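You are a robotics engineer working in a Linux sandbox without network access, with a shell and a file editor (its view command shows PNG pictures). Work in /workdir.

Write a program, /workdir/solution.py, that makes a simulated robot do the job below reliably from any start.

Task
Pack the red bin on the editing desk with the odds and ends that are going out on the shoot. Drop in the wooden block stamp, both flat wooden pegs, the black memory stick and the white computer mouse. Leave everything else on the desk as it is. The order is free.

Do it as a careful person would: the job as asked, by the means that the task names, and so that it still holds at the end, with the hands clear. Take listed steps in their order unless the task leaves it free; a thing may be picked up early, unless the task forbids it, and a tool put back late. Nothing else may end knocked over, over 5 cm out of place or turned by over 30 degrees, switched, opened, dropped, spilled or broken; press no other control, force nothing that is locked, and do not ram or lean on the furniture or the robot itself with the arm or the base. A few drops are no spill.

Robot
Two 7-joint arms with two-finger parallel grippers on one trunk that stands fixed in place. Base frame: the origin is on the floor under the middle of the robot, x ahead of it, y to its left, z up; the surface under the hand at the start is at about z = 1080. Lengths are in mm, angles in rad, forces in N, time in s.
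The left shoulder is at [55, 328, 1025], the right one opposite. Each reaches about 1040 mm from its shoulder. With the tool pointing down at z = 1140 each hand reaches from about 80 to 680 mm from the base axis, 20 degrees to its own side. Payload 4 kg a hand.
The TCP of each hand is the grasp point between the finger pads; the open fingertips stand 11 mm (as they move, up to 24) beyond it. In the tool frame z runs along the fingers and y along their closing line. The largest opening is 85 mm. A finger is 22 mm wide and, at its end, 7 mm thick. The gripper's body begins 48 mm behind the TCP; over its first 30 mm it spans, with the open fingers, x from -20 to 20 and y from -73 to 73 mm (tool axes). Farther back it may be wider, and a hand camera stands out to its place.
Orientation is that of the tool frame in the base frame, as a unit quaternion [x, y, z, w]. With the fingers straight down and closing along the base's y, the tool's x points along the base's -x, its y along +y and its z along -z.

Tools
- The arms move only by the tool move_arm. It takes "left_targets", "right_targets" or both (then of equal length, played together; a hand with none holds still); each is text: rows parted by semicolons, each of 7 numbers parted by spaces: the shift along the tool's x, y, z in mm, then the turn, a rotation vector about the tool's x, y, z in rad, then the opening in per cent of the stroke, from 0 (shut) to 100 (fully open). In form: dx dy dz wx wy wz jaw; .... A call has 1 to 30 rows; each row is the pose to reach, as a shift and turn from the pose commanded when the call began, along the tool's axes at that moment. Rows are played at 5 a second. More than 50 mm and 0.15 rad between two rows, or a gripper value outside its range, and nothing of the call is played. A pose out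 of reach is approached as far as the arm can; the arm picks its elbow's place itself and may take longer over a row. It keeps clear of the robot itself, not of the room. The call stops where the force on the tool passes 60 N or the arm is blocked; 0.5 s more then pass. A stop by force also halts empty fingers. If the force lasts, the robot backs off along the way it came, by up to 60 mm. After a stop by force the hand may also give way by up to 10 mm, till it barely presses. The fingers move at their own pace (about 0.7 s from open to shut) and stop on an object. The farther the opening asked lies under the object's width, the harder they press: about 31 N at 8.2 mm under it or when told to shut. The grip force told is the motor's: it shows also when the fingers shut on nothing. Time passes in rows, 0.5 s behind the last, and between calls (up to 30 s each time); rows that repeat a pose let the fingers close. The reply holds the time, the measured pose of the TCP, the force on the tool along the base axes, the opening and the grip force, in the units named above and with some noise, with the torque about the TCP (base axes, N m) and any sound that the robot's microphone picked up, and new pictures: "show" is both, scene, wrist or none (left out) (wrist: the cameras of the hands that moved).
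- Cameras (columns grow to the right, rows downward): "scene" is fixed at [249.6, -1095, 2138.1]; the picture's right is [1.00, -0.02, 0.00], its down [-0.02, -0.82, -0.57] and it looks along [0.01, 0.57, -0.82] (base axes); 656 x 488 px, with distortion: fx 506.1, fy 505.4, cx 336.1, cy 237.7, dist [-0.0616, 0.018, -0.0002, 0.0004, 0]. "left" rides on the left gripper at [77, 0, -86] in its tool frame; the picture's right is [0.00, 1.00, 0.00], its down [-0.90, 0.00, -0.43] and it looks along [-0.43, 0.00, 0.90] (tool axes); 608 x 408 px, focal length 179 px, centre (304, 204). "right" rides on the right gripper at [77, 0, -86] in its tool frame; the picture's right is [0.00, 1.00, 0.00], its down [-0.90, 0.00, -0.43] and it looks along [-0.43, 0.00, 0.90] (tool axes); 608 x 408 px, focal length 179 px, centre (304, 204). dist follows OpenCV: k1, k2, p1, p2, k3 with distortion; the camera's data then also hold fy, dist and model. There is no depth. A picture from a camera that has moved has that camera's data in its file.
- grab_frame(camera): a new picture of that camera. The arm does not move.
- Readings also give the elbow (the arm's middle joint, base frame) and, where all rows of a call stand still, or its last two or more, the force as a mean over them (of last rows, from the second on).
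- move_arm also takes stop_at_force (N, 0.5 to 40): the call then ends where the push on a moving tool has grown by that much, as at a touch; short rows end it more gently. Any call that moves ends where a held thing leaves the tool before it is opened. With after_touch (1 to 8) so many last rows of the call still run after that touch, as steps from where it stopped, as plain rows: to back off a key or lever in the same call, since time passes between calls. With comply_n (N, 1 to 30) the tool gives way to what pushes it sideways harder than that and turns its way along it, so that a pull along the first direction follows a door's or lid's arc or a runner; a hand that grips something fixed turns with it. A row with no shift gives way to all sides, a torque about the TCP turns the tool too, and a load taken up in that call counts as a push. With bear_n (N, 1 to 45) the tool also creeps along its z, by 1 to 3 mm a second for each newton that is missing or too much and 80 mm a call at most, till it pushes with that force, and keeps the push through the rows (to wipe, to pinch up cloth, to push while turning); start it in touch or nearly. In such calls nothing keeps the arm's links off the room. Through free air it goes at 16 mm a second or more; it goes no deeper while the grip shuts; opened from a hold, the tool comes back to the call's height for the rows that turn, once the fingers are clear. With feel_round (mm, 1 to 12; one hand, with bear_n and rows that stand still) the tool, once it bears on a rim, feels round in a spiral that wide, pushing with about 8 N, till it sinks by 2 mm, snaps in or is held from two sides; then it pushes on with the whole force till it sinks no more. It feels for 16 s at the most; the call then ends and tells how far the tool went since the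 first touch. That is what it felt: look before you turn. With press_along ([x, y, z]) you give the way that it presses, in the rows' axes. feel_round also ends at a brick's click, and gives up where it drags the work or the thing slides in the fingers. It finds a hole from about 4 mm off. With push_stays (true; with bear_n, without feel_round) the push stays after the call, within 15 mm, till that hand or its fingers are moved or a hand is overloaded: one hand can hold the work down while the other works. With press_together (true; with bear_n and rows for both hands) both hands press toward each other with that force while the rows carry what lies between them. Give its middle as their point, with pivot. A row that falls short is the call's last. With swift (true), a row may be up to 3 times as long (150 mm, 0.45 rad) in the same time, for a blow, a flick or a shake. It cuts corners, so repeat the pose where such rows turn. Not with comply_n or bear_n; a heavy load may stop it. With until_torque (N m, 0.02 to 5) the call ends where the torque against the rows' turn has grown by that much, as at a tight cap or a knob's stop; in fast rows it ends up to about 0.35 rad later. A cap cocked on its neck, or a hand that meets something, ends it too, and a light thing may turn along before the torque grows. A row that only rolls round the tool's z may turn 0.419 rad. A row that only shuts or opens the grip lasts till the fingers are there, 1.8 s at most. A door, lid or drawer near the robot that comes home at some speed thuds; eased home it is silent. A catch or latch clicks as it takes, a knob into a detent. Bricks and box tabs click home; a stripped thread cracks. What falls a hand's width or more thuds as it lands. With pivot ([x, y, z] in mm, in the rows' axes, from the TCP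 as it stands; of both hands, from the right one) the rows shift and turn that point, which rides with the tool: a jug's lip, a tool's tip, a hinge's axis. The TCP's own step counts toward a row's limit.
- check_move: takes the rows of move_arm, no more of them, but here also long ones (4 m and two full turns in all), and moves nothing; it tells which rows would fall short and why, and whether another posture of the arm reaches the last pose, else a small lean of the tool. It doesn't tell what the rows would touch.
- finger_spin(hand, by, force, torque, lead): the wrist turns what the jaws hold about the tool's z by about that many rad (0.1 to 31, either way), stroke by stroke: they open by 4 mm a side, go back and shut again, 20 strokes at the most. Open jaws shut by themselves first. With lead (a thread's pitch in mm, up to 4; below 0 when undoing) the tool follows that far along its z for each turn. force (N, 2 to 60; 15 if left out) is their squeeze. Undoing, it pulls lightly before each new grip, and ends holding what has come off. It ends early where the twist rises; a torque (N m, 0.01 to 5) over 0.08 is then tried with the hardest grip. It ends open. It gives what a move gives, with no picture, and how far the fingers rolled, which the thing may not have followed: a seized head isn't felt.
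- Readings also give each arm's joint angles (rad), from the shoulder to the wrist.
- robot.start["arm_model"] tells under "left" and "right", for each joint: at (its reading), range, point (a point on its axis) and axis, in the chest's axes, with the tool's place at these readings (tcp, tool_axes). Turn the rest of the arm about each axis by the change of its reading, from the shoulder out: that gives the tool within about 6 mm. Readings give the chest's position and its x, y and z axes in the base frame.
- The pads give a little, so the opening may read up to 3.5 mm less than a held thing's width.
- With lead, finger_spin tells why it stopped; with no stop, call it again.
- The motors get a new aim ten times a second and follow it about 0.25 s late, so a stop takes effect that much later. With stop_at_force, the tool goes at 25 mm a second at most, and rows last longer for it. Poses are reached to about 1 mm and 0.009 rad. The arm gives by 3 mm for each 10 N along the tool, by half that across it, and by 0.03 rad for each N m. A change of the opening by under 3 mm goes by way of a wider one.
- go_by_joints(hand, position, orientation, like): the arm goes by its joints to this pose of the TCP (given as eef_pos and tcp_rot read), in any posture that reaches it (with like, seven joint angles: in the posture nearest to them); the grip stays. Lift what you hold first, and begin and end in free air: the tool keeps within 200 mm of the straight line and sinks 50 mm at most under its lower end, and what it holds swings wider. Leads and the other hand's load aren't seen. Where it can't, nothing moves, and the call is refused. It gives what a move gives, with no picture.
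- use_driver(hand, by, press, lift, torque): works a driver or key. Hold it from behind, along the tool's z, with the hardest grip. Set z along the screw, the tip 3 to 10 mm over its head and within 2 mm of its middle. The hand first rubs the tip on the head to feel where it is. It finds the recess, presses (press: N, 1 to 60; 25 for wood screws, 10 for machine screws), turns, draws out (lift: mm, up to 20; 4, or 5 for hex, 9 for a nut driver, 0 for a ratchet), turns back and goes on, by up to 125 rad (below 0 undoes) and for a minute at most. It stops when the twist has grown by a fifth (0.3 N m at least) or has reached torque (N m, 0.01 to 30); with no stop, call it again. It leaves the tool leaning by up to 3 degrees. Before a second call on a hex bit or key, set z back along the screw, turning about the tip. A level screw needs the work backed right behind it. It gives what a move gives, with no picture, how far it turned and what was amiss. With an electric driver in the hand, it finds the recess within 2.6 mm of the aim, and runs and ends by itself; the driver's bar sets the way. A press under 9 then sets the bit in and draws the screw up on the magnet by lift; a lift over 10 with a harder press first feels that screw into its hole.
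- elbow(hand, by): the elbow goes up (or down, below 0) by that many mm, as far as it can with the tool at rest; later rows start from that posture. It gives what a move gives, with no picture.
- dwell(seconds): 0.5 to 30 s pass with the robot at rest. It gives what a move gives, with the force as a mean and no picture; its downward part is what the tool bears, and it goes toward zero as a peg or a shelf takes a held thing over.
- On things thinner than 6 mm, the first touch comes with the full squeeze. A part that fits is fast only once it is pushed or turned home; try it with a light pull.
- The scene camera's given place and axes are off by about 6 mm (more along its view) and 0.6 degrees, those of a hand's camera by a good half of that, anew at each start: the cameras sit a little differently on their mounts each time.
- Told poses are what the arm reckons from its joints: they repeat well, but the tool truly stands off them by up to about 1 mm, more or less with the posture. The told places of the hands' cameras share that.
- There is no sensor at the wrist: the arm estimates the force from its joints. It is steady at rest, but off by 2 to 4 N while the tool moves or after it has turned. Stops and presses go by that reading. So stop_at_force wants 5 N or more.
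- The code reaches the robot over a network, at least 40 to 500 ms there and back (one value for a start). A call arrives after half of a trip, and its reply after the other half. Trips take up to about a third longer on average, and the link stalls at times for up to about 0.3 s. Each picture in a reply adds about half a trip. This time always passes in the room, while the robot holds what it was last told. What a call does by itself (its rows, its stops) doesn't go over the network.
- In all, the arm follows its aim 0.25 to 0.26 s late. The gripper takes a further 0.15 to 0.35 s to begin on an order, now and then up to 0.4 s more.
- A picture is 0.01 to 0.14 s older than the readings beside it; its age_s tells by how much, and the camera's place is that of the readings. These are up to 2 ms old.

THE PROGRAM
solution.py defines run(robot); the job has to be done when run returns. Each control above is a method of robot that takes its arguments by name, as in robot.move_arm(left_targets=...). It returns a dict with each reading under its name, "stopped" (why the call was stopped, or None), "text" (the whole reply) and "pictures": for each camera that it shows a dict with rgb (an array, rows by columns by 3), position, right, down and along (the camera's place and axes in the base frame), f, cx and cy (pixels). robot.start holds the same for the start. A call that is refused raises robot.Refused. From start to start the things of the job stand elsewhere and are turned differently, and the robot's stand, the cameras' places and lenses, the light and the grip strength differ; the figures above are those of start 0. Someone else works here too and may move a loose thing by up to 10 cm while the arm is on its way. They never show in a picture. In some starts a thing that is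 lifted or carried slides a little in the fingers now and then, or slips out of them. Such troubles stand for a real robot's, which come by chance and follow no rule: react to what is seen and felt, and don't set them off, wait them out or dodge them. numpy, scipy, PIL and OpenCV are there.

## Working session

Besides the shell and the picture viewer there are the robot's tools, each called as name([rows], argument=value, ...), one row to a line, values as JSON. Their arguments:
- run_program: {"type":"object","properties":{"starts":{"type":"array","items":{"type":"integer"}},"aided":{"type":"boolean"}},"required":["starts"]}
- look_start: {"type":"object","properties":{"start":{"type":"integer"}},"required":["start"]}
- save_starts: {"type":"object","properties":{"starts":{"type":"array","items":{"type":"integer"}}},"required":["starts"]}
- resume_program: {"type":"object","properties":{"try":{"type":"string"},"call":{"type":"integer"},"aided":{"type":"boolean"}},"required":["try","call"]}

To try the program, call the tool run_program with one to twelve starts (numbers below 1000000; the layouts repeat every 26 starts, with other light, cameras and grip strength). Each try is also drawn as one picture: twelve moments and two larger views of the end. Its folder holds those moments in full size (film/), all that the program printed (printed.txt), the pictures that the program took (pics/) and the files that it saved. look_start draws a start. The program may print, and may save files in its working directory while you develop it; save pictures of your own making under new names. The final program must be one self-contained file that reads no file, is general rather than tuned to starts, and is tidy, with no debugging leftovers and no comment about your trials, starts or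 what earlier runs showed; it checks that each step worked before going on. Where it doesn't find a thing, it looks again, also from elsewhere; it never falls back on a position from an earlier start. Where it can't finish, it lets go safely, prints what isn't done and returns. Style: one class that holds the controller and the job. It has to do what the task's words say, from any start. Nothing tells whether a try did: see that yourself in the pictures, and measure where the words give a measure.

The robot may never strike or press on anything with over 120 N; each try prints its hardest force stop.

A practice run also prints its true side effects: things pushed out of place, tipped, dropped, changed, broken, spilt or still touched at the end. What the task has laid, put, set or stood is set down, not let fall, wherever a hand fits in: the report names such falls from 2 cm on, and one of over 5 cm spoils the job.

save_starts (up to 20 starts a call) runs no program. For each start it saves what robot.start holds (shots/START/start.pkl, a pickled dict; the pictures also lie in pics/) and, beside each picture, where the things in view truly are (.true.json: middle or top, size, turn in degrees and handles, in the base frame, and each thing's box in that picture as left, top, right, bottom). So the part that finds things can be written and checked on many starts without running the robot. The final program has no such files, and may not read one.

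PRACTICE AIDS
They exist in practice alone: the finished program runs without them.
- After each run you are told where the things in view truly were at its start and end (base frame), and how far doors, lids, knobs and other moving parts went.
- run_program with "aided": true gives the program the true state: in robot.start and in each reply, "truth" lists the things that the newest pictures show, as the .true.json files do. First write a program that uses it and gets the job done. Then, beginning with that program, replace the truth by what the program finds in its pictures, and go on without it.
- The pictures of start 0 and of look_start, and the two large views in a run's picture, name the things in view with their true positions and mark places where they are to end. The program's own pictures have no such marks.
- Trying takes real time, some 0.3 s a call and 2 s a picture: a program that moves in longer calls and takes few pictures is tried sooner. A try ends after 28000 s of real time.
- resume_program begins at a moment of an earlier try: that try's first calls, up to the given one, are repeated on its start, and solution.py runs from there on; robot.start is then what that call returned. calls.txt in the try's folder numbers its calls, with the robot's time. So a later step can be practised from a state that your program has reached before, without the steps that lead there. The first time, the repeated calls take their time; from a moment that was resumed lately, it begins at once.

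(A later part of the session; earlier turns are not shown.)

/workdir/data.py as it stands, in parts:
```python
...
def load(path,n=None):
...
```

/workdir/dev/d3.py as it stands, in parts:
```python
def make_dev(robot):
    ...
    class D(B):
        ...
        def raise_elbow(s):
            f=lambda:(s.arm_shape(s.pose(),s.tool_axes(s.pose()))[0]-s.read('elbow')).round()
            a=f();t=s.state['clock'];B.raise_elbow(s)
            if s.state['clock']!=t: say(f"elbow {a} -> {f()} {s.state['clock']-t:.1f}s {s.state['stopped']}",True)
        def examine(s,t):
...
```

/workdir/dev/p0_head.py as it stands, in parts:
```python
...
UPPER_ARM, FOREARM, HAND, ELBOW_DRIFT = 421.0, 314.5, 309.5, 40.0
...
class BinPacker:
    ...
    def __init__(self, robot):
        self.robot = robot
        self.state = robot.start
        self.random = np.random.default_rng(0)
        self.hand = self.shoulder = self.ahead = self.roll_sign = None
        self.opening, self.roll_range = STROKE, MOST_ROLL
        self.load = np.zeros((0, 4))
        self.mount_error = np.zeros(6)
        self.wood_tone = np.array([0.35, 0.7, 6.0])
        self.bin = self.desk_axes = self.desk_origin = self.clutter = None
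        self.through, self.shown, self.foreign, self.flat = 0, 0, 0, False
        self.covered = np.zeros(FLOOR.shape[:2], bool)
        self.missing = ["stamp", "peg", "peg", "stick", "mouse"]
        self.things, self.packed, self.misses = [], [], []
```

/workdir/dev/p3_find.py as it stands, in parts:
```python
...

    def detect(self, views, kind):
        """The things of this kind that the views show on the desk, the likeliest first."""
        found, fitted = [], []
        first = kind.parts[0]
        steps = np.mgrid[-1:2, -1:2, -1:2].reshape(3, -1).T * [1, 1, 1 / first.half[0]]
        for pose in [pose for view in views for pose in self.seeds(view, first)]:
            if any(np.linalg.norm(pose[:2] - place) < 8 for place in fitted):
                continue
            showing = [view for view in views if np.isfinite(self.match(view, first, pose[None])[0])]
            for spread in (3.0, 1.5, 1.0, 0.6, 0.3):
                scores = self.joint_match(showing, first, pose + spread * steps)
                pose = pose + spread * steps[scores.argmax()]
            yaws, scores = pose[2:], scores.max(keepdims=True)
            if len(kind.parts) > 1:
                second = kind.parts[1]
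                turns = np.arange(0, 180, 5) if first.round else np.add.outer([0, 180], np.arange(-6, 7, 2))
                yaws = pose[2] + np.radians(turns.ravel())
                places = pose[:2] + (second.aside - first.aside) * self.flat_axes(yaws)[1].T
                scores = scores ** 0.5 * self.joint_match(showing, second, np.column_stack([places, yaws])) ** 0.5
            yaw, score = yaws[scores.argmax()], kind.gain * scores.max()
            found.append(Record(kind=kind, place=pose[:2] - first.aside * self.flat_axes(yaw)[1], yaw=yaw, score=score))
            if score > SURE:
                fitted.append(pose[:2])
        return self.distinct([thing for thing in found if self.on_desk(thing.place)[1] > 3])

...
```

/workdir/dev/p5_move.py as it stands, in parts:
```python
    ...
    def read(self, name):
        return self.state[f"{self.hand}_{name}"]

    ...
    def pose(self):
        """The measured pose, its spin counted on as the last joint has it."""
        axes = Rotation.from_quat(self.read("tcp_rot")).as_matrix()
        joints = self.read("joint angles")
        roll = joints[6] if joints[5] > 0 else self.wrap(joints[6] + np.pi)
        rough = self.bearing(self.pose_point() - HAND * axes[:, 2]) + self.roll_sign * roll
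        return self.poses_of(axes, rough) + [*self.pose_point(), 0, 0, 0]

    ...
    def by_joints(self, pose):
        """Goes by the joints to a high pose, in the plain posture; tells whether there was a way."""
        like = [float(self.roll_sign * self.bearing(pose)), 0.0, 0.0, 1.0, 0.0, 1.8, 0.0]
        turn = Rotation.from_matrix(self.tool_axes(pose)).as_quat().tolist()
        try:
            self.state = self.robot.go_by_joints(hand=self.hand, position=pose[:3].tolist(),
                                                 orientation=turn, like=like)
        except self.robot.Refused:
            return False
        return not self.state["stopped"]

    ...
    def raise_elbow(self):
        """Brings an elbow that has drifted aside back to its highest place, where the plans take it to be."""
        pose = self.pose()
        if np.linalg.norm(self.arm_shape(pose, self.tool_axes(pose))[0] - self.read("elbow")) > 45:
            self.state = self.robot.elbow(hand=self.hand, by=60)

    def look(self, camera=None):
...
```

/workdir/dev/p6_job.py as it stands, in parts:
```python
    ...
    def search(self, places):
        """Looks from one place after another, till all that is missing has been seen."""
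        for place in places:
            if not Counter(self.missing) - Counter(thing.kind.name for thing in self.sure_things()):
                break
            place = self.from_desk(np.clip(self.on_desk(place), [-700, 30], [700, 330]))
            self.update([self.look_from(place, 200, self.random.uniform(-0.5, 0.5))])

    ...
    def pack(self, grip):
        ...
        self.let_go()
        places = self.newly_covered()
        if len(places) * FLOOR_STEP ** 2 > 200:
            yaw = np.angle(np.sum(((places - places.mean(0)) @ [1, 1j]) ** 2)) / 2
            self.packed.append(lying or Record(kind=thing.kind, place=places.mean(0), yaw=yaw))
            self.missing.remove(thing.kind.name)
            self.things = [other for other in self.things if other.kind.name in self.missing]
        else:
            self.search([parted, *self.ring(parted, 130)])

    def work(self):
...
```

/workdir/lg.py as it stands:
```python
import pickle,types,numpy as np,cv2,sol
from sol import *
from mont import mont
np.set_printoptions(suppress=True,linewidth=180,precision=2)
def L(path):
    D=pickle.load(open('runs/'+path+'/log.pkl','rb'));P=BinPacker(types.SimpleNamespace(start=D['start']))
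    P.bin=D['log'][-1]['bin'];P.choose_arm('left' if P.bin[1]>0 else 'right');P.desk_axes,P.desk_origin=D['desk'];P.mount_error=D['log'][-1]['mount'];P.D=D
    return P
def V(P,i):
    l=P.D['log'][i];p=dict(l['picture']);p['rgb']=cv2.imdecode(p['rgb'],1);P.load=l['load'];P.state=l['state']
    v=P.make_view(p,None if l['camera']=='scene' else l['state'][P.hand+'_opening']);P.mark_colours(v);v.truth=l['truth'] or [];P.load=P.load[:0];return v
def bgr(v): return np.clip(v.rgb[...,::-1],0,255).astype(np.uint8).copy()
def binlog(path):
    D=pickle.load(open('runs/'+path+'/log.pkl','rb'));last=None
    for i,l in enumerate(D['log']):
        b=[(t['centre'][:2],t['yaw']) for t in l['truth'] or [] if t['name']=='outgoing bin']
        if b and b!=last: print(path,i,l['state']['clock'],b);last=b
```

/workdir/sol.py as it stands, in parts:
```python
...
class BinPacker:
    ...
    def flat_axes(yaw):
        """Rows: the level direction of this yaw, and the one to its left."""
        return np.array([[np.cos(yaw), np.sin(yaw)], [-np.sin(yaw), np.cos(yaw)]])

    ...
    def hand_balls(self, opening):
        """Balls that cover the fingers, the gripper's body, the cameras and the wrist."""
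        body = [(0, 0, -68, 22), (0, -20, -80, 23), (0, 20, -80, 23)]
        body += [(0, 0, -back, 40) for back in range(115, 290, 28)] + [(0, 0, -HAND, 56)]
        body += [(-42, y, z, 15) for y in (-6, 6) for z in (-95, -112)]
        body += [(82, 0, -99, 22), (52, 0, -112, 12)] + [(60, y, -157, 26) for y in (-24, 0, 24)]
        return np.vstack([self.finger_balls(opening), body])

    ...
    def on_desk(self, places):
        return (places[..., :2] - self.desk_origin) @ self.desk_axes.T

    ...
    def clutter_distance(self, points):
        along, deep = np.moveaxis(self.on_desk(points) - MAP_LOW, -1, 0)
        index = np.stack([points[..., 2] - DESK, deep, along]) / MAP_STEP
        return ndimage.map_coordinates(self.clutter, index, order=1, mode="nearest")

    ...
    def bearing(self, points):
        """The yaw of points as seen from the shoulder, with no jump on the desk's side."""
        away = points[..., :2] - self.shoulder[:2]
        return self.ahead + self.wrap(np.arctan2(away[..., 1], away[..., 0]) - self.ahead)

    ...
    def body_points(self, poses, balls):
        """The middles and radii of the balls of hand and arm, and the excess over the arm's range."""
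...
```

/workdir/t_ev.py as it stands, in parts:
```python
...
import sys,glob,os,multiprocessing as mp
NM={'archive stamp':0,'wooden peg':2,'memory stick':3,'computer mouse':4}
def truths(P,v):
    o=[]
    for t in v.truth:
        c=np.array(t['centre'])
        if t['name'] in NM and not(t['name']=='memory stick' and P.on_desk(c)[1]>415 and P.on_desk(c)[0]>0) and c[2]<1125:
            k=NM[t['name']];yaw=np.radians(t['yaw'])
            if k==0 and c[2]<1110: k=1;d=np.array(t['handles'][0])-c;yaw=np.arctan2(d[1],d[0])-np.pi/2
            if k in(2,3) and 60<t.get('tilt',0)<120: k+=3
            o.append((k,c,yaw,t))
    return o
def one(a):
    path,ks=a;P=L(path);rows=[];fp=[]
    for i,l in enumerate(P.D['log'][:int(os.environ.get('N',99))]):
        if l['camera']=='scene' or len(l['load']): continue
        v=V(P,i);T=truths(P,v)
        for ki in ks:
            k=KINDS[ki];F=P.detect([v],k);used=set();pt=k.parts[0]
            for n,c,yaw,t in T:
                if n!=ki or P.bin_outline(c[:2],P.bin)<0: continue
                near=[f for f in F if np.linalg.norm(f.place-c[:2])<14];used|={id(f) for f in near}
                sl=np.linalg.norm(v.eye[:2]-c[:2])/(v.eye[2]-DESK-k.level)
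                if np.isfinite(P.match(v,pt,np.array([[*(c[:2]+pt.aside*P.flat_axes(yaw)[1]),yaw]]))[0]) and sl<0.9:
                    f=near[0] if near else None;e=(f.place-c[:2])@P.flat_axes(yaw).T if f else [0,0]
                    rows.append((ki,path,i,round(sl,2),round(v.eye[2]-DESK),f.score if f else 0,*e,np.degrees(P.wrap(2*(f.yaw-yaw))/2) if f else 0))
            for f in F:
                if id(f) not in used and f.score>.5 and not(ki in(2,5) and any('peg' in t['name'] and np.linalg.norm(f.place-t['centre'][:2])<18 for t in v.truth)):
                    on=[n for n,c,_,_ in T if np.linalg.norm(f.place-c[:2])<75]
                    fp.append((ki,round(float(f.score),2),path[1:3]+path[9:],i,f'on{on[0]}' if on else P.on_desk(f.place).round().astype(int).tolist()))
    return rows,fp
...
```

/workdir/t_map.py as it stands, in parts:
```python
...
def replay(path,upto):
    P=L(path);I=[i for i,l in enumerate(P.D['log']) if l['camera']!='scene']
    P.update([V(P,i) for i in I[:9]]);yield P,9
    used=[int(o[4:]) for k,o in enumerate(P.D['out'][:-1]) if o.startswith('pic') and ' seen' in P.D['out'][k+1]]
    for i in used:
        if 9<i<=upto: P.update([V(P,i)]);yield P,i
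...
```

View /workdir/v/a.png

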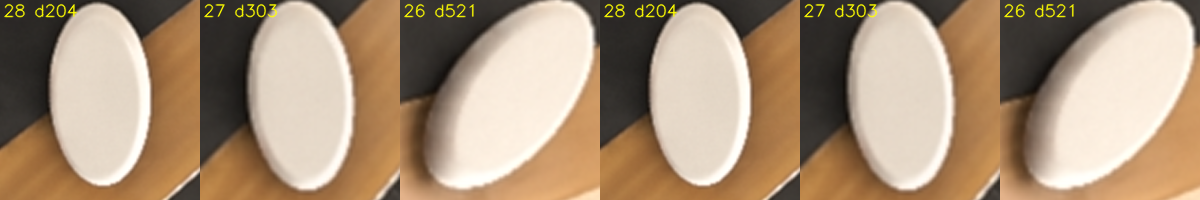

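```bash
cd /workdir && export OMP_NUM_THREADS=1 && python - <<'EOF'
def sub(p,*pairs):
    s=open(p).read()
    for a,b in pairs:
        assert a in s,(p,a);s=s.replace(a,b)
    open(p,'w').write(s)
sub('dev/p0_head.py',("self.things, self.packed, self.misses = [], [], []","self.things, self.packed, self.misses, self.losses = [], [], [], []"))
sub('dev/p3_find.py',("yaw, score = yaws[scores.argmax()], kind.gain * scores.max()\n            found.append(Record(kind=kind, place=pose[:2] - first.aside * self.flat_axes(yaw)[1], yaw=yaw, score=score))",
"yaw, score = yaws[scores.argmax()], kind.gain * self.credit(kind, pose[:2]) * scores.max()\n            place = pose[:2] - first.aside * self.flat_axes(yaw)[1]\n            found.append(Record(kind=kind, place=place, yaw=yaw, score=score))"),
("    def detect(self, views, kind):",'''    def credit(self, kind, place):
        """A factor on the score: near where such a thing was lost, it may lie in an odd way and match less well."""
        near = [name == kind.name and np.linalg.norm(place - spot) < 250 for name, spot in self.losses]
        return 1.15 if any(near) else 1.0

    def detect(self, views, kind):'''))
sub('dev/p6_job.py',("        else:\n            self.search([parted,","        else:\n            self.losses.append((thing.kind.name, parted))\n            self.search([parted,"))
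sub('dev/p5_move.py',("        like = [float(self.roll_sign * self.bearing(pose)), 0.0, 0.0, 1.0, 0.0, 1.8, 0.0]\n",
"        bearing = self.bearing(pose)\n        like = [float(self.roll_sign * bearing), 0.0, 0.0, 1.0, 0.0, 1.8, float(self.roll_sign * (pose[5] - bearing))]\n"),
("> 45:\n            self.state = self.robot.elbow(hand=self.hand, by=60)","> ELBOW_DRIFT - 10:\n            self.by_joints(pose)"))
sub('t_ev.py',("'computer mouse':4","'computer mouse':5"),("if k in(2,3) and 60<t.get('tilt',0)<120: k+=3","if k==3 and 60<t.get('tilt',0)<120: k=4"),("ki in(2,5)","ki==2"))
sub('t_grip.py',("'computer mouse':4","'computer mouse':5"))
sub('dev/d3.py',("""{s.state['stopped']}",True)""","""{s.state['stopped']} {s.read('joint angles')}",len(shown)<3)"""))
EOF
./mk.sh dev/d3.py dev/r1.py && python -c "import solution"
```

```text
(no output)
```

run_program(starts=[8,10,12,14], aided=true)

```text
start 8: the program ran to its end; ended at 401 s after 136 calls; force stops 0; side effects: none; picture: runs/014_start8/film.png
truly, at the start (base frame, mm): archive stamp middle [411.0, 729.0, 1119.0], turned -98.0 degrees; outgoing bin middle [530.0, 532.0, 1150.0], turned -128.0 degrees; wooden peg middle [107.0, 727.0, 1083.0], turned 54.0 degrees; wooden peg middle [577.0, 252.0, 1083.0], turned 60.0 degrees; memory stick middle [182.0, 776.0, 1084.0], turned 5.0 degrees; computer mouse middle [743.0, 182.0, 1096.0], turned -30.0 degrees; wooden peg jaw middle [104.0, 721.0, 1090.0], turned to -0.0 degrees (shut 0.0, open 10.0); earbud middle [247.0, 843.0, 1085.0], turned 23.0 degrees; keyboard page down key middle [23.0, 809.0, 1091.0], slid to -0.0 (shut 0.0, open 2.0); keyboard page up key middle [37.0, 824.0, 1091.0], slid to -0.0 (shut 0.0, open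 2.0); keyboard right key middle [-21.0, 766.0, 1091.0], slid to -0.0 (shut 0.0, open 2.0); keyboard end key middle [8.0, 824.0, 1091.0], slid to -0.0 (shut 0.0, open 2.0); keyboard home key middle [23.0, 839.0, 1091.0], slid to -0.0 (shut 0.0, open 2.0); keyboard up key middle [-21.0, 795.0, 1091.0], slid to -0.0 (shut 0.0, open 2.0); keyboard down key middle [-35.0, 781.0, 1091.0], slid to -0.0 (shut 0.0, open 2.0); keyboard left key middle [-50.0, 795.0, 1091.0], slid to -0.0 (shut 0.0, open 2.0)
truly, at the end (base frame, mm): archive stamp middle [568.0, 626.0, 1123.0], turned -48.0 degrees; outgoing bin middle [530.0, 532.0, 1150.0], turned -128.0 degrees; memory stick middle [553.0, 458.0, 1088.0], turned 24.0 degrees; computer mouse middle [571.0, 532.0, 1096.0], turned 30.0 degrees; wooden peg jaw middle [442.0, 504.0, 1093.0], turned to -0.0 degrees (shut 0.0, open 10.0); wooden peg jaw middle [497.0, 592.0, 1093.0], turned to -0.0 degrees (shut 0.0, open 10.0); cue sheet page middle [685.0, 734.0, 1272.0], its own corners [[552.0, 713.0, 1254.0], [678.0, 598.0, 1257.0], [820.0, 757.0, 1275.0], [694.0, 871.0, 1275.0]], 100% lying open; travel mug lid middle [457.0, 851.0, 1262.0], turned -45.0 degrees; travel mug middle [457.0, 851.0, 1165.0], turned -45.0 degrees; chair left armrest middle [501.0, 0.0, 889.0], turned to -0.0 degrees (shut -18.0, open 18.0); desk top middle [769.0, 490.0, 1056.0], slid to -0.5 (shut -140.0, open 60.0); chair right armrest middle [808.0, -491.0, 889.0], turned to -0.0 degrees (shut -18.0, open 18.0); chair seat middle [605.0, -278.0, 707.0], turned to 0.0 degrees (shut 0.0, open 360.0)
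truly, parts that move: wooden peg jaw turns from 0 (shut) to 10 (open) degrees: -0 at the start, -0 to -0 on the way, -0 at the end; keyboard page down key slides from 0 (shut) to 2 (open) mm: -0 at the start, -0 to -0 on the way, -0 at the end; keyboard page up key slides from 0 (shut) to 2 (open) mm: -0 at the start, -0 to -0 on the way, -0 at the end; keyboard right key slides from 0 (shut) to 2 (open) mm: -0 at the start, -0 to -0 on the way, -0 at the end; keyboard end key slides from 0 (shut) to 2 (open) mm: -0 at the start, -0 to -0 on the way, -0 at the end; keyboard home key slides from 0 (shut) to 2 (open) mm: -0 at the start, -0 to -0 on the way, -0 at the end; keyboard up key slides from 0 (shut) to 2 (open) mm: -0 at the start, -0 to -0 on the way, -0 at the end; keyboard down key slides from 0 (shut) to 2 (open) mm: -0 at the start, -0 to -0 on the way, -0 at the end
55 elbow [ 32. -26.   2.] -> [ 3. -3.  1.] 2.3s None [-0.995, -0.171, -0.01, 1.201, -0.009, 1.765, 0.012]
242 STOP stopped in row 9 (left hand): the held thing left the tool;  at [ 735.  182. 1105.]
263 elbow [-10. -29.   5.] -> [1. 1. 1.] 2.5s None [0.241, 0.527, 0.115, 0.518, -0.084, 1.571, 0.164]
285 close peg2@[578. 250.]/60 0.96 False 0.0
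All five things are in the bin.
pics 30

start 10: the program ran to its end; ended at 304 s after 117 calls; force stops 0; side effects: none; picture: runs/014_start10/film.png
truly, at the start (base frame, mm): archive stamp middle [684.0, -322.0, 1119.0], turned -72.0 degrees; outgoing bin middle [437.0, -544.0, 1150.0], turned -41.0 degrees; wooden peg middle [664.0, -151.0, 1083.0], turned 39.0 degrees; memory stick middle [632.0, -396.0, 1084.0], turned -44.0 degrees; computer mouse middle [147.0, -778.0, 1096.0], turned -120.0 degrees; mouse mat middle [133.0, -843.0, 1081.0], turned -143.0 degrees; desk top middle [455.0, -804.0, 1057.0], slid to -0.0 (shut -140.0, open 60.0); chair left armrest middle [-35.0, -536.0, 889.0], turned to -0.0 degrees (shut -18.0, open 18.0); mixer channel seven pan knob middle [486.0, 433.0, 810.0], turned to -0.0 degrees (shut -135.0, open 135.0); mixer channel six pan knob middle [467.0, 452.0, 810.0], turned to -0.0 degrees (shut -135.0, open 135.0); mixer channel eight pan knob middle [506.0, 413.0, 810.0], turned to -0.0 degrees (shut -135.0, open 135.0); mixer channel five pan knob middle [448.0, 472.0, 810.0], turned to -0.0 degrees (shut -135.0, open 135.0); mixer channel eight fader middle [448.0, 356.0, 782.0], slid to 30.0 (shut 0.0, open 60.0); memory stick middle [452.0, -874.0, 1084.0], turned -125.0 degrees; mixer channel nine pan knob middle [525.0, 394.0, 810.0], turned to -0.0 degrees (shut -135.0, open 135.0); mixer channel seven fader middle [409.0, 355.0, 773.0], slid to -0.0 (shut 0.0, open 60.0)
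truly, at the end (base frame, mm): archive stamp middle [545.0, -566.0, 1123.0], turned -105.0 degrees; outgoing bin middle [437.0, -544.0, 1150.0], turned -41.0 degrees; wooden peg middle [451.0, -636.0, 1087.0], turned -91.0 degrees; wooden peg middle [475.0, -559.0, 1087.0], turned 5.0 degrees; memory stick middle [365.0, -586.0, 1088.0], turned -75.0 degrees; computer mouse middle [429.0, -457.0, 1097.0], turned -83.0 degrees; wooden peg jaw middle [468.0, -559.0, 1093.0], turned to -0.0 degrees (shut 0.0, open 10.0); wooden peg jaw middle [451.0, -630.0, 1093.0], turned to -0.0 degrees (shut 0.0, open 10.0); mixer channel seven pan knob middle [486.0, 433.0, 810.0], turned to -0.0 degrees (shut -135.0, open 135.0); mixer channel six pan knob middle [467.0, 452.0, 810.0], turned to -0.0 degrees (shut -135.0, open 135.0); mixer channel eight pan knob middle [506.0, 413.0, 810.0], turned to -0.0 degrees (shut -135.0, open 135.0); mixer channel five pan knob middle [448.0, 472.0, 810.0], turned to -0.0 degrees (shut -135.0, open 135.0); mixer channel eight fader middle [448.0, 356.0, 782.0], slid to 30.0 (shut 0.0, open 60.0); mixer channel nine pan knob middle [525.0, 394.0, 810.0], turned to -0.0 degrees (shut -135.0, open 135.0); mixer channel seven fader middle [409.0, 355.0, 773.0], slid to -0.0 (shut 0.0, open 60.0); mixer channel seven bass knob middle [510.0, 456.0, 820.0], turned to -0.0 degrees (shut -135.0, open 135.0)
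truly, parts that move: desk top slides from -140 (shut) to 60 (open) mm: -0 at the start, -0.3 to -0 on the way, -0.3 at the end; chair left armrest turns from -18 (shut) to 18 (open) degrees: -0 at the start, -0 to -0 on the way, -0 at the end; mixer channel seven pan knob turns from -135 (shut) to 135 (open) degrees: -0 at the start, -0 to -0 on the way, -0 at the end; mixer channel six pan knob turns from -135 (shut) to 135 (open) degrees: -0 at the start, -0 to -0 on the way, -0 at the end; mixer channel eight pan knob turns from -135 (shut) to 135 (open) degrees: -0 at the start, -0 to -0 on the way, -0 at the end; mixer channel five pan knob turns from -135 (shut) to 135 (open) degrees: -0 at the start, -0 to -0 on the way, -0 at the end; mixer channel eight fader slides from 0 (shut) to 60 (open) mm: 30 at the start, 30 to 30 on the way, 30 at the end; mixer channel nine pan knob turns from -135 (shut) to 135 (open) degrees: -0 at the start, -0 to -0 on the way, -0 at the end
43 elbow [-15.  34.   6.] -> [ 0. -8.  1.] 2.6s None [0.326, 0.482, 0.194, 0.532, -0.134, 1.524, 0.045]
64 elbow [19. 42.  2.] -> [-1. -1. -0.] 2.8s None [-0.649, -0.136, -0.091, 1.211, -0.03, 1.721, 0.033]
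All five things are in the bin.
pics 26

start 12: the program ran to its end; ended at 541 s after 144 calls; force stops 0; side effects: none; picture: runs/014_start12/film.png
truly, at the start (base frame, mm): archive stamp middle [761.0, -406.0, 1119.0], turned 89.0 degrees; outgoing bin middle [454.0, -567.0, 1150.0], turned -44.0 degrees; wooden peg middle [692.0, -103.0, 1083.0], turned 11.0 degrees; wooden peg middle [232.0, -660.0, 1083.0], turned -16.0 degrees; memory stick middle [686.0, -245.0, 1084.0], turned 59.0 degrees; computer mouse middle [147.0, -778.0, 1096.0], turned -120.0 degrees; mixer channel seven pan knob middle [486.0, 433.0, 810.0], turned to -0.0 degrees (shut -135.0, open 135.0); mixer channel six pan knob middle [467.0, 452.0, 810.0], turned to -0.0 degrees (shut -135.0, open 135.0); mixer channel eight pan knob middle [506.0, 413.0, 810.0], turned to -0.0 degrees (shut -135.0, open 135.0); mixer channel five pan knob middle [448.0, 472.0, 810.0], turned to -0.0 degrees (shut -135.0, open 135.0); mixer channel eight fader middle [448.0, 356.0, 782.0], slid to 30.0 (shut 0.0, open 60.0); mixer channel seven mute key middle [468.0, 414.0, 793.0], slid to -0.0 (shut 0.0, open 2.0); wooden peg jaw middle [225.0, -659.0, 1090.0], turned to -0.0 degrees (shut 0.0, open 10.0); mixer channel nine pan knob middle [525.0, 394.0, 810.0], turned to -0.0 degrees (shut -135.0, open 135.0); mixer channel seven fader middle [409.0, 355.0, 773.0], slid to -0.0 (shut 0.0, open 60.0); mixer channel seven bass knob middle [510.0, 456.0, 820.0], turned to -0.0 degrees (shut -135.0, open 135.0)
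truly, at the end (base frame, mm): archive stamp middle [480.0, -548.0, 1123.0], turned 45.0 degrees; outgoing bin middle [454.0, -567.0, 1150.0], turned -44.0 degrees; wooden peg middle [505.0, -510.0, 1087.0], turned -30.0 degrees; wooden peg middle [461.0, -702.0, 1087.0], turned -92.0 degrees; memory stick middle [403.0, -652.0, 1088.0], turned -63.0 degrees; computer mouse middle [371.0, -557.0, 1097.0], turned -175.0 degrees; wooden peg jaw middle [499.0, -506.0, 1093.0], turned to -0.0 degrees (shut 0.0, open 10.0); wooden peg jaw middle [461.0, -695.0, 1093.0], turned to -0.0 degrees (shut 0.0, open 10.0); mixer channel seven pan knob middle [486.0, 433.0, 810.0], turned to -0.0 degrees (shut -135.0, open 135.0); mixer channel six pan knob middle [467.0, 452.0, 810.0], turned to -0.0 degrees (shut -135.0, open 135.0); mixer channel eight pan knob middle [506.0, 413.0, 810.0], turned to -0.0 degrees (shut -135.0, open 135.0); mixer channel five pan knob middle [448.0, 472.0, 810.0], turned to -0.0 degrees (shut -135.0, open 135.0); mixer channel eight fader middle [448.0, 356.0, 782.0], slid to 30.0 (shut 0.0, open 60.0); mixer channel nine pan knob middle [525.0, 394.0, 810.0], turned to -0.0 degrees (shut -135.0, open 135.0); mixer channel seven fader middle [409.0, 355.0, 773.0], slid to -0.0 (shut 0.0, open 60.0); mixer channel seven bass knob middle [510.0, 456.0, 820.0], turned to -0.0 degrees (shut -135.0, open 135.0)
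truly, parts that move: mixer channel seven pan knob turns from -135 (shut) to 135 (open) degrees: -0 at the start, -0 to -0 on the way, -0 at the end; mixer channel six pan knob turns from -135 (shut) to 135 (open) degrees: -0 at the start, -0 to -0 on the way, -0 at the end; mixer channel eight pan knob turns from -135 (shut) to 135 (open) degrees: -0 at the start, -0 to -0 on the way, -0 at the end; mixer channel five pan knob turns from -135 (shut) to 135 (open) degrees: -0 at the start, -0 to -0 on the way, -0 at the end; mixer channel eight fader slides from 0 (shut) to 60 (open) mm: 30 at the start, 30 to 30 on the way, 30 at the end; mixer channel seven mute key slides from 0 (shut) to 2 (open) mm: -0 at the start, -0 to -0 on the way, -0 at the end; wooden peg jaw turns from 0 (shut) to 10 (open) degrees: -0 at the start, -0 to -0 on the way, -0 at the end; mixer channel nine pan knob turns from -135 (shut) to 135 (open) degrees: -0 at the start, -0 to -0 on the way, -0 at the end
71 aim mouse5@[ 148. -779.]/65 0.95 False gap 1
143 aim mouse5@[ 147. -779.]/65 0.91 False gap 1
196 travel [ 362.91 -512.25 1320.     -0.18   -0.3     0.96] gap -0 True
205 travel [ 366.79 -552.61 1203.96   -0.11   -0.2    -0.04] gap 0 True
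228 travel [ 361.88 -510.75 1320.     -0.18   -0.3    -0.54] gap 0 True
261 travel [ 657.07 -267.5  1194.75    0.34   -0.82    0.44] gap -1 True
296 travel [ 362.25 -512.26 1320.     -0.18   -0.3    -0.31] gap -0 True
307 travel [ 389.22 -614.43 1204.39   -0.73   -0.3    -1.06] gap 0 True
332 travel [ 362.47 -511.47 1320.     -0.18   -0.3    -0.54] gap 0 True
365 travel [ 655.58 -110.97 1195.2     0.22   -0.77    0.24] gap -2 True
407 travel [ 363.68 -511.29 1320.     -0.18   -0.3    -0.62] gap -2 True
416 travel [ 488.29 -500.33 1206.66   -0.34   -0.55   -0.53] gap 0 True
440 travel [ 362.48 -510.67 1320.     -0.18   -0.3    -0.54] gap 0 True
473 travel [ 747.31 -402.74 1194.11   -0.11   -0.88   -0.09] gap -4 True
All five things are in the bin.
pics 28

start 14: the program ran to its end; ended at 326 s after 133 calls; force stops 0; side effects: none; picture: runs/014_start14/film.png
truly, at the start (base frame, mm): archive stamp middle [660.0, -153.0, 1119.0], turned 138.0 degrees; outgoing bin middle [382.0, -495.0, 1150.0], turned -135.0 degrees; wooden peg middle [609.0, -161.0, 1083.0], turned 140.0 degrees; memory stick middle [716.0, -384.0, 1084.0], turned -37.0 degrees; computer mouse middle [111.0, -743.0, 1096.0], turned -120.0 degrees; wooden peg jaw middle [614.0, -165.0, 1090.0], turned to -0.0 degrees (shut 0.0, open 10.0); earbud middle [772.0, -247.0, 1085.0], turned -67.0 degrees; keyboard right key middle [695.0, 21.0, 1091.0], slid to -0.0 (shut 0.0, open 2.0); keyboard page down key middle [739.0, -23.0, 1091.0], slid to -0.0 (shut 0.0, open 2.0); keyboard page up key middle [753.0, -37.0, 1091.0], slid to -0.0 (shut 0.0, open 2.0); keyboard up key middle [724.0, 21.0, 1091.0], slid to -0.0 (shut 0.0, open 2.0); keyboard down key middle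 [710.0, 35.0, 1091.0], slid to -0.0 (shut 0.0, open 2.0); keyboard end key middle [753.0, -8.0, 1091.0], slid to -0.0 (shut 0.0, open 2.0); keyboard home key middle [768.0, -23.0, 1091.0], slid to -0.0 (shut 0.0, open 2.0); mixer channel eight pan knob middle [471.0, 449.0, 810.0], turned to -0.0 degrees (shut -135.0, open 135.0); mixer channel nine pan knob middle [490.0, 429.0, 810.0], turned to -0.0 degrees (shut -135.0, open 135.0)
truly, at the end (base frame, mm): archive stamp middle [406.0, -600.0, 1123.0], turned 69.0 degrees; outgoing bin middle [382.0, -495.0, 1150.0], turned -135.0 degrees; wooden peg middle [302.0, -533.0, 1087.0], turned 100.0 degrees; wooden peg middle [467.0, -510.0, 1087.0], turned 11.0 degrees; memory stick middle [359.0, -558.0, 1088.0], turned -86.0 degrees; computer mouse middle [375.0, -413.0, 1097.0], turned -18.0 degrees; wooden peg jaw middle [304.0, -539.0, 1093.0], turned to -0.0 degrees (shut 0.0, open 10.0); wooden peg jaw middle [460.0, -511.0, 1093.0], turned to -0.0 degrees (shut 0.0, open 10.0); mixer channel eight pan knob middle [471.0, 449.0, 810.0], turned to -0.0 degrees (shut -135.0, open 135.0); mixer channel nine pan knob middle [490.0, 429.0, 810.0], turned to -0.0 degrees (shut -135.0, open 135.0); mixer channel eight fader middle [413.0, 391.0, 782.0], slid to 30.0 (shut 0.0, open 60.0); mixer channel seven pan knob middle [451.0, 468.0, 810.0], turned to -0.0 degrees (shut -135.0, open 135.0); mixer channel ten pan knob middle [509.0, 410.0, 810.0], turned to -0.0 degrees (shut -135.0, open 135.0); mixer channel ten fader middle [452.0, 352.0, 782.0], slid to 30.0 (shut 0.0, open 60.0); mixer channel six pan knob middle [432.0, 487.0, 810.0], turned to -0.0 degrees (shut -135.0, open 135.0); mixer channel eight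 bass knob middle [494.0, 472.0, 820.0], turned to -0.0 degrees (shut -135.0, open 135.0)
truly, parts that move: wooden peg jaw turns from 0 (shut) to 10 (open) degrees: -0 at the start, -0 to -0 on the way, -0 at the end; keyboard right key slides from 0 (shut) to 2 (open) mm: -0 at the start, -0 to -0 on the way, -0 at the end; keyboard page down key slides from 0 (shut) to 2 (open) mm: -0 at the start, -0 to -0 on the way, -0 at the end; keyboard page up key slides from 0 (shut) to 2 (open) mm: -0 at the start, -0 to -0 on the way, -0 at the end; keyboard up key slides from 0 (shut) to 2 (open) mm: -0 at the start, -0 to -0 on the way, -0 at the end; keyboard down key slides from 0 (shut) to 2 (open) mm: -0 at the start, -0 to -0 on the way, -0 at the end; keyboard end key slides from 0 (shut) to 2 (open) mm: -0 at the start, -0 to -0 on the way, -0 at the end; keyboard home key slides from 0 (shut) to 2 (open) mm: -0 at the start, -0 to -0 on the way, -0 at the end
24 elbow [37. 20.  1.] -> [-1. -1.  0.] 2.1s None [-1.258, -0.175, -0.059, 1.206, -0.016, 1.763, 0.019]
36 elbow [-4. 46.  7.] -> [-1.  3.  1.] 2.5s None [-0.094, 0.368, 0.052, 0.578, -0.035, 1.84, 0.016]
149 elbow [14. 31.  1.] -> [ -6. -10.  -0.] 2.2s None [-0.688, -0.192, -0.133, 1.255, -0.052, 1.728, 0.059]
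259 close stick3@[ 713. -379.]/143 0.95 False 0.0
278 aim stick3@[ 713. -379.]/143 0.95 False gap 23
All five things are in the bin.
pics 29
```

```bash
cd /workdir && export OMP_NUM_THREADS=1 && cat t_map.py && cat > t_moves.py <<'EOF'
# true moves of the job's things on the desk, per run
import pickle,sys,glob,numpy as np
for g in sys.argv[1:]:
  for f in sorted(glob.glob(f'runs/{g}*/log.pkl')):
    D=pickle.load(open(f,'rb'));S={}
    for i,l in enumerate(D['log']):
        for t in l['truth'] or []:
            if t['name'] in('wooden peg','memory stick','computer mouse','archive stamp','outgoing bin') and not len(l['load']):
                c=np.array(t['centre']);k=S.setdefault(t['name'],[])
                if t['name']!='outgoing bin' and l['bin'] is not None and np.linalg.norm(c[:2]-l['bin'][:2])<150: continue
                if not any(np.linalg.norm(c-o[0])<3 for o in k): k.append((c,i,l['state']['clock']))
    print(f[5:-8],' | '.join(n.split()[1]+' '+' '.join(f"{c[:2].astype(int).tolist()}@{i}" for c,i,_ in k) for n,k in S.items() if len(k)>{'wooden peg':2,'memory stick':3}.get(n,1)))
EOF
python t_moves.py 014; grep -n -A12 "^2[3-4][0-9] close mouse\|^2[67][0-9] grip peg" runs/014_start8/trace.txt | cut -c1-170 | head -50; grep -n -B8 -A10 "259 close" runs/014_start14/trace.txt | cut -c1-170
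```

```text
from lg import *
import sys
def show(P,lab):
    occ=P.clutter<0
    h=(occ*(np.arange(len(occ))[:,None,None]*10+5)).max(0)
    im=cv2.applyColorMap((h*.85).clip(0,255).astype(np.uint8),cv2.COLORMAP_TURBO);im[h==0]=255
    im[(h==0)&(P.through[0]==0)]=215
    z=3.5;im=cv2.resize(im,None,fx=z,fy=z,interpolation=0)
    f=lambda p:tuple(((P.on_desk(np.array(p))-MAP_LOW+5)/10*z).astype(int))
    for t in P.sure_things(): cv2.circle(im,f(t.place),3,(255,0,255),-1)
    cv2.polylines(im,[np.array([f(P.bin[:2]+np.array(c)*150@P.flat_axes(P.bin[2])) for c in((1,1),(1,-1),(-1,-1),(-1,1))])],True,(0,0,255),1)
    im=im[::-1].copy();cv2.putText(im,lab,(3,16),0,.5,(255,255,255));return im
def replay(path,upto):
    P=L(path);I=[i for i,l in enumerate(P.D['log']) if l['camera']!='scene']
    P.update([V(P,i) for i in I[:9]]);yield P,9
    used=[int(o[4:]) for k,o in enumerate(P.D['out'][:-1]) if o.startswith('pic') and ' seen' in P.D['out'][k+1]]
    for i in used:
        if 9<i<=upto: P.update([V(P,i)]);yield P,i
if __name__=='__main__':
    ims=[]
    for p in sys.argv[2:]:
        for P,i in replay(p,int(sys.argv[1])):
            if i==9: ims.append(show(P,f'{p} {i}'))
        ims.append(show(P,f'{p} {i}'))
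    mont(ims,2,'v/a.png')
014_start10 
014_start12 
014_start14 stick [716, -384]@0 [417, -839]@4 [376, -905]@4 [772, -309]@24
014_start8 peg [107, 727]@0 [577, 252]@0 [598, 202]@24 | mouse [743, 182]@0 [728, 181]@21
85:242 close mouse5@[742. 181.]/151 0.97 True 59.6
86-242 STOP stopped in row 9 (left hand): the held thing left the tool;  at [ 735.  182. 1105.]
87-251 travel [ 429.61  487.3  1300.      0.14   -0.32    0.4 ] gap 31 True miss [0.19 0.   1.3  0.   0.   0.  ] elbow off 7 [-0.48, 0.042, -0.08, 1.045, 0.003, 1.702, -0
88-pic 21
89-254 bin [531.16 531.04  -0.66] by 1.0
90-254 covered 0 of 4900
91-261 travel [ 686.49  198.71 1280.     -0.11   -0.52   -0.34] gap 27 True miss [0.21 0.21 1.3  0.   0.   0.  ] elbow off 32 [0.093, 0.552, -0.367, 0.504, 0.264, 1.58, 0
92-263 elbow [-10. -29.   5.] -> [1. 1. 1.] 2.5s None [0.241, 0.527, 0.115, 0.518, -0.084, 1.571, 0.164]
93-pic 22
94-263 seen mouse5@[727. 180.]/151 1.10 peg2@[577. 250.]/62 0.94 | 
95:263 grip peg2@[577. 250.]/62 0.94 o40 [ 0.24 -0.03  0.08 -0.01 -0.04  0.61] gap 25 cost 0.2
96-273 travel [ 574.43  245.97 1194.8     0.06   -0.05    1.05] gap 27 True miss [0.67 0.67 0.7  0.   0.   0.  ] elbow off 9 [0.272, 0.555, 0.192, 0.627, -0.031, 1.934, -
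97-pic 23
98-273 seen mouse5@[727. 180.]/151 1.02 peg2@[578. 250.]/60 0.96 | 
99-273 aim peg2@[577. 250.]/62 0.94 True gap 25
100-282 touch -3.0 opening 40.4
101-285 close peg2@[578. 250.]/60 0.96 False 0.0
102-290 grip mouse5@[727. 180.]/151 1.02 o85 [0.89 0.1  0.36 0.   0.87 1.  ] gap 31 cost 0.5
103-299 travel [ 698.89  191.79 1191.21   -0.15   -0.33   -0.41] gap 39 True miss [0.21 0.41 0.59 0.   0.   0.  ] elbow off 8 [0.222, 0.649, 0.182, 0.529, -0.222, 1.614, 
104-pic 24
105-299 seen mouse5@[726. 180.]/151 1.10 peg2@[598. 201.]/65 0.89 | peg2@[578. 250.]/60 0.52
106-299 aim mouse5@[727. 180.]/151 1.02 True gap 31
107-308 touch -6.1 opening 85.2
96-243 bin [ 382.53 -496.04    0.78] by 2.3
97-243 covered 1100 of 10684
98-243 grip stick3@[ 712. -377.]/143 0.83 o46 [ 0.62  0.    0.56 -0.   -0.24  0.89] gap 21 cost 1.0
99-249 travel [ 676.9  -349.94 1195.98   -0.34   -0.44   -0.64] gap 27 True miss [1.3  0.36 0.12 0.   0.   0.  ] elbow off 60 [-0.101, 0.508, -0.543, 0.916, 0.717, 1.457,
100-pic 23
101-249 seen stick3@[ 713. -379.]/143 0.95 | 
102-249 aim stick3@[ 712. -377.]/143 0.83 True gap 19
103-256 touch -4.0 opening 46.1
104:259 close stick3@[ 713. -379.]/143 0.95 False 0.0
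105-263 grip stick3@[ 713. -379.]/143 0.95 o62 [ 1.   -0.11  0.61  0.01  1.67  0.23] gap 23 cost -0.4
106-268 travel [ 701.93 -368.99 1195.94   -0.41   -0.45   -0.75] gap 26 True miss [0.27 0.41 0.54 0.01 0.   0.  ] elbow off 63 [-0.094, 0.576, -0.576, 0.84, 0.834, 1.487,
107-pic 24
108-268 seen  | stick3@[ 713. -379.]/143 0.52
109-274 travel [ 698.27 -378.35 1360.     -0.06   -0.75   -0.37] gap 26 True miss [0.33 1.25 0.3  0.   0.   0.  ] elbow off 47 [-0.286, 0.461, -0.602, 0.543, 0.421, 1.445
110-277 elbow [-6. 46.  7.] -> [ -2. -14.   1.] 3.2s None [0.047, 0.417, 0.316, 0.56, -0.208, 1.433, -0.225]
111-pic 25
112-278 seen stick3@[ 769. -307.]/143 0.92 | 
113-278 aim stick3@[ 713. -379.]/143 0.95 False gap 23
114-278 grip stick3@[ 769. -307.]/143 0.92 o46 [0.72 0.03 0.67 0.03 1.41 0.52] gap 18 cost 1.8
```

```bash
cd /workdir && export OMP_NUM_THREADS=1 && python t_map.py 12 014_start12 014_start10 014_start14 014_start8; head -26 runs/014_start12/trace.txt | grep -v pic | cut -c1-150
```

```text
8 travel [ 355.81 -497.61 1340.     -0.15   -0.26    1.68] gap 28 True miss [0.61 0.41 0.4  0.   0.01 0.  ] elbow off 127 [1.321, -0.312, 1.112, 0.96,
14 bin [ 457.26 -565.67    0.81] by 10.4
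21 travel [  74.68 -746.42 1310.     -0.35   -0.01   -1.54] gap 94 True miss [1.08 0.18 1.7  0.01 0.   0.  ] elbow off 18 [-0.929, 0.089, 0.738, 0.976
24 travel [ 210.27 -641.95 1310.     -0.32   -0.15   -1.12] gap 85 True miss [1.33 0.25 0.4  0.   0.01 0.  ] elbow off 23 [-0.609, -0.096, 0.421, 1.13
27 travel [ 322.4  -728.13 1310.     -0.29   -0.19   -0.99] gap 67 True miss [0.4  0.67 0.1  0.   0.   0.  ] elbow off 25 [-0.705, 0.255, 0.497, 0.771
31 travel [ 430.71 -538.48 1310.     -0.17   -0.31   -0.51] gap 61 True miss [0.51 0.68 0.2  0.   0.   0.  ] elbow off 4 [-0.311, 0.106, 0.253, 0.941,
35 travel [ 601.91 -413.22 1310.     -0.06   -0.41   -0.15] gap 41 True miss [0.39 0.78 0.5  0.   0.   0.01] elbow off 3 [-0.112, 0.414, 0.127, 0.529,
40 travel [ 695.08 -308.24 1310.      0.02   -0.61    0.03] gap 39 True miss [0.48 0.34 0.3  0.   0.   0.  ] elbow off 3 [0.047, 0.464, 0.047, 0.56, -
46 travel [ 675.5  -154.6  1310.      0.17   -0.59    0.28] gap 89 True miss [0.   0.4  0.9  0.01 0.   0.  ] elbow off 12 [0.248, 0.494, -0.089, 0.515
50 travel [ 518.57 -284.94 1310.      0.03   -0.35    0.1 ] gap 98 True miss [0.13 0.46 0.8  0.   0.   0.  ] elbow off 6 [0.084, 0.204, -0.014, 0.822,
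50 bin [ 456.7  -568.73    0.81] by 3.1
50 seen stamp0@[ 764. -405.]/86 0.99 peg2@[ 233. -661.]/164 0.96 mouse5@[ 148. -779.]/65 0.95 stick3@[ 688. -254.]/61 0.89 peg2@[ 694. -102.]/11 0.88 
64 travel [ 362.45 -512.01 1300.     -0.18   -0.3    -0.54] gap 59 True miss [0.25 0.21 0.5  0.   0.   0.  ] elbow off 16 [-0.239, -0.082, 0.26, 1.162
64 bin [ 457.32 -569.      0.81] by 0.9
64 covered 0 of 0
```

View /workdir/v/a.png

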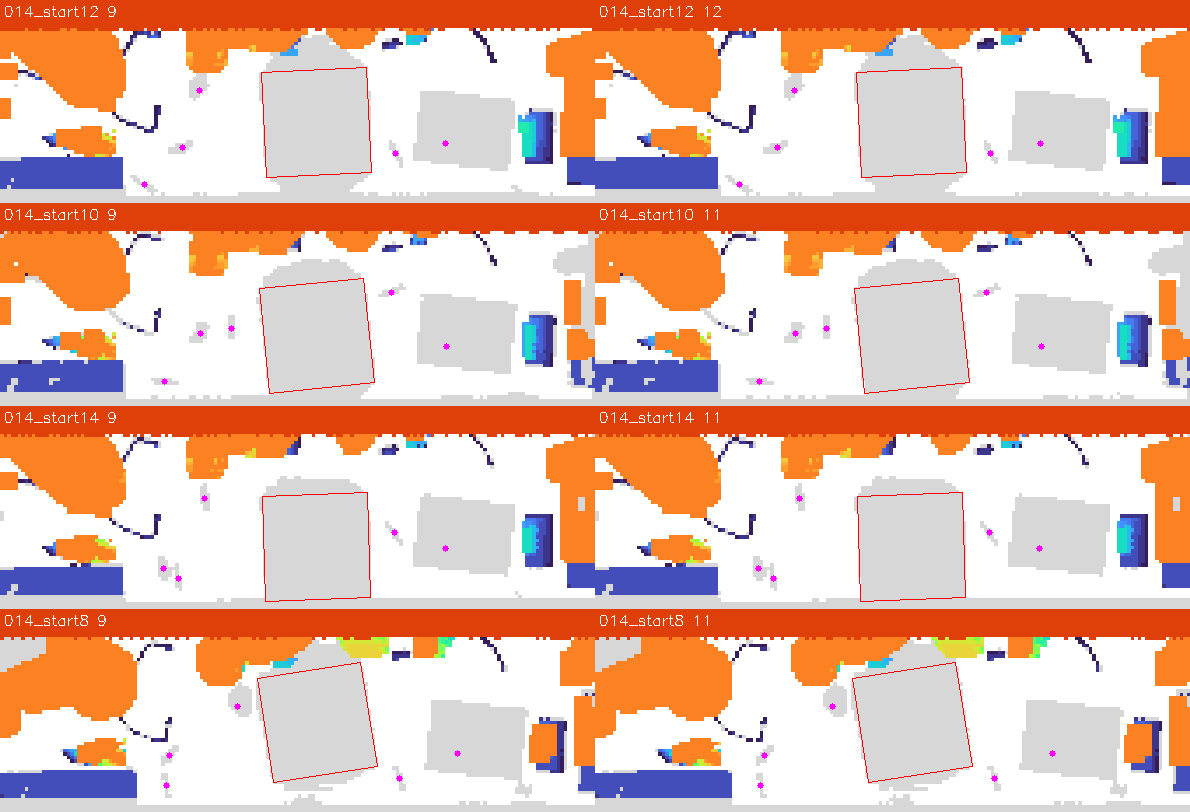

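```bash
cd /workdir && export OMP_NUM_THREADS=1 && sed -n 26,48p runs/014_start12/trace.txt | grep -v pic | cut -c1-170; cat > t_x.py <<'EOF'
from t_map import *
for P,i in replay('014_start12',30):
    pose=np.array([362.25,-512.26,1320,-.18,-.3,-.31]);pts,r,_=P.body_points(pose,P.hand_balls(85));d=P.clutter_distance(pts)-r;k=d.argmin()
    print(i,d.min().round(),k,len(d),pts[k].round(),P.on_desk(pts[k]).round(),(P.clutter[:,:8]<0).sum())
print(np.argwhere(P.clutter[:,:8,30:150]<0))
EOF
python t_x.py
```

```text
64 covered 0 of 0
64 grip mouse5@[ 148. -779.]/65 0.95 o85 [ 0.94  0.01  0.01 -0.    0.04  0.6 ] gap 31 cost 0.0
71 travel [ 148.51 -778.64 1188.73   -0.01    0.01   -1.99] gap 28 True miss [0.71 0.64 1.43 0.   0.01 0.  ] elbow off 62 [-0.962, 0.401, 0.759, 0.977, -0.283, 1.843, -0.
71 seen mouse5@[ 147. -779.]/65 0.91 peg2@[ 231. -665.]/163 0.67 | stamp0@[ 764. -405.]/86 0.99 peg2@[ 233. -661.]/164 0.96 stick3@[ 688. -254.]/61 0.89 peg2@[ 694. -102.
71 aim mouse5@[ 148. -779.]/65 0.95 False gap 1
71 grip peg2@[ 233. -661.]/164 0.96 o40 [ 0.13  0.4  -0.89 -0.06 -1.78  0.53] gap 7 cost 7.6
85 travel [ 177.59 -673.4  1194.84    0.16   -0.88   -3.02] gap 4 True miss [0.19 0.   0.46 0.   0.   0.01] elbow off 32 [-1.491, 0.234, 0.497, 1.504, -0.866, 1.929, -1.1
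85 seen  | stamp0@[ 764. -405.]/86 0.99 peg2@[ 233. -661.]/164 0.96 mouse5@[ 147. -779.]/65 0.91 stick3@[ 688. -254.]/61 0.89 peg2@[ 694. -102.]/11 0.88
85 aim peg2@[ 233. -661.]/164 0.96 True gap 8
94 touch -2.6 opening 40.0
96 close peg2@[ 233. -661.]/164 0.96 True 10.0
104 travel [ 363.06 -512.3  1300.     -0.18   -0.3    -2.04] gap 27 True miss [0.14 0.2  0.3  0.   0.   0.  ] elbow off 2 [-0.754, -0.072, -0.173, 1.159, -0.031, 1.702, -
104 bin [ 455.86 -568.24    0.81] by 1.6
104 setting peg2@[ 463. -701.]/85 0.00 gap [21.36]
114 travel [ 462.16 -689.54 1201.6    -0.82    0.04    1.49] gap 26 True miss [0.34 0.14 0.3  0.   0.   0.  ] elbow off 34 [-0.545, 0.311, -0.326, 1.318, 0.908, 1.412, 1.
122 touch -2.5 opening 10.0
134 travel [ 361.61 -511.51 1300.     -0.18   -0.3    -0.54] gap 28 True miss [0.41 0.19 0.2  0.   0.   0.  ] elbow off 1 [-0.731, -0.075, -0.155, 1.161, -0.024, 1.703, 0
136 bin [ 457.17 -568.97    0.81] by 1.5
136 covered 1088 of 1104
9 284.0 4 111 [ 356. -559. 1319.] [ 67. 128.] 478
11 0.0 86 111 [  61. -314. 1172.] [ 112. -253.] 505
12 284.0 4 111 [ 356. -559. 1319.] [ 67. 128.] 484
15 0.0 86 111 [  61. -314. 1172.] [ 112. -253.] 502
16 0.0 86 111 [  61. -314. 1172.] [ 112. -253.] 502
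19 0.0 86 111 [  61. -314. 1172.] [ 112. -253.] 502
22 0.0 86 111 [  61. -314. 1172.] [ 112. -253.] 502
25 0.0 86 111 [  61. -314. 1172.] [ 112. -253.] 502
[[ 0  4  0]
 [ 0  4  1]
 [ 0  4  2]
 [ 0  4  3]
 [ 0  4  4]
 [ 0  4 68]
 [ 0  4 69]
 [ 0  4 70]
 [ 0  5  0]
 [ 0  5  1]
 [ 0  5  2]
 [ 0  5  3]
 [ 0  5  4]
 [ 0  5 69]
 [ 0  5 70]
 [ 0  5 71]
 [ 0  6  0]
 [ 0  6  1]
 [ 0  6  2]
 [ 0  6  3]
 [ 0  6  4]
 [ 0  7  0]
 [ 0  7  1]
 [ 0  7  2]
 [ 0  7  3]
 [ 0  7  4]
 [ 1  4  0]
 [ 1  4  1]
 [ 1  4  2]
 [ 1  4  3]
 [ 1  4  4]
 [ 1  4 68]
 [ 1  4 69]
 [ 1  4 70]
 [ 1  5  0]
 [ 1  5  1]
 [ 1  5  2]
 [ 1  5  3]
 [ 1  5  4]
 [ 1  5 69]
 [ 1  5 70]
 [ 1  5 71]
 [ 1  6  0]
 [ 1  6  1]
 [ 1  6  2]
 [ 1  6  3]
 [ 1  6  4]
 [ 1  7  0]
 [ 1  7  1]
 [ 1  7  2]
 [ 1  7  3]
 [ 1  7  4]
 [ 2  4  0]
 [ 2  4  1]
 [ 2  4  2]
 [ 2  4  3]
 [ 2  4  4]
 [ 2  4 68]
 [ 2  4 69]
 [ 2  4 70]
 [ 2  5  0]
 [ 2  5  1]
 [ 2  5  2]
 [ 2  5  3]
 [ 2  5  4]
 [ 2  5 69]
 [ 2  5 70]
 [ 2  5 71]
 [ 2  6  0]
 [ 2  6  1]
 [ 2  6  2]
 [ 2  6  3]
 [ 2  6  4]
 [ 2  7  0]
 [ 2  7  1]
 [ 2  7  2]
 [ 2  7  3]
 [ 2  7  4]]
```

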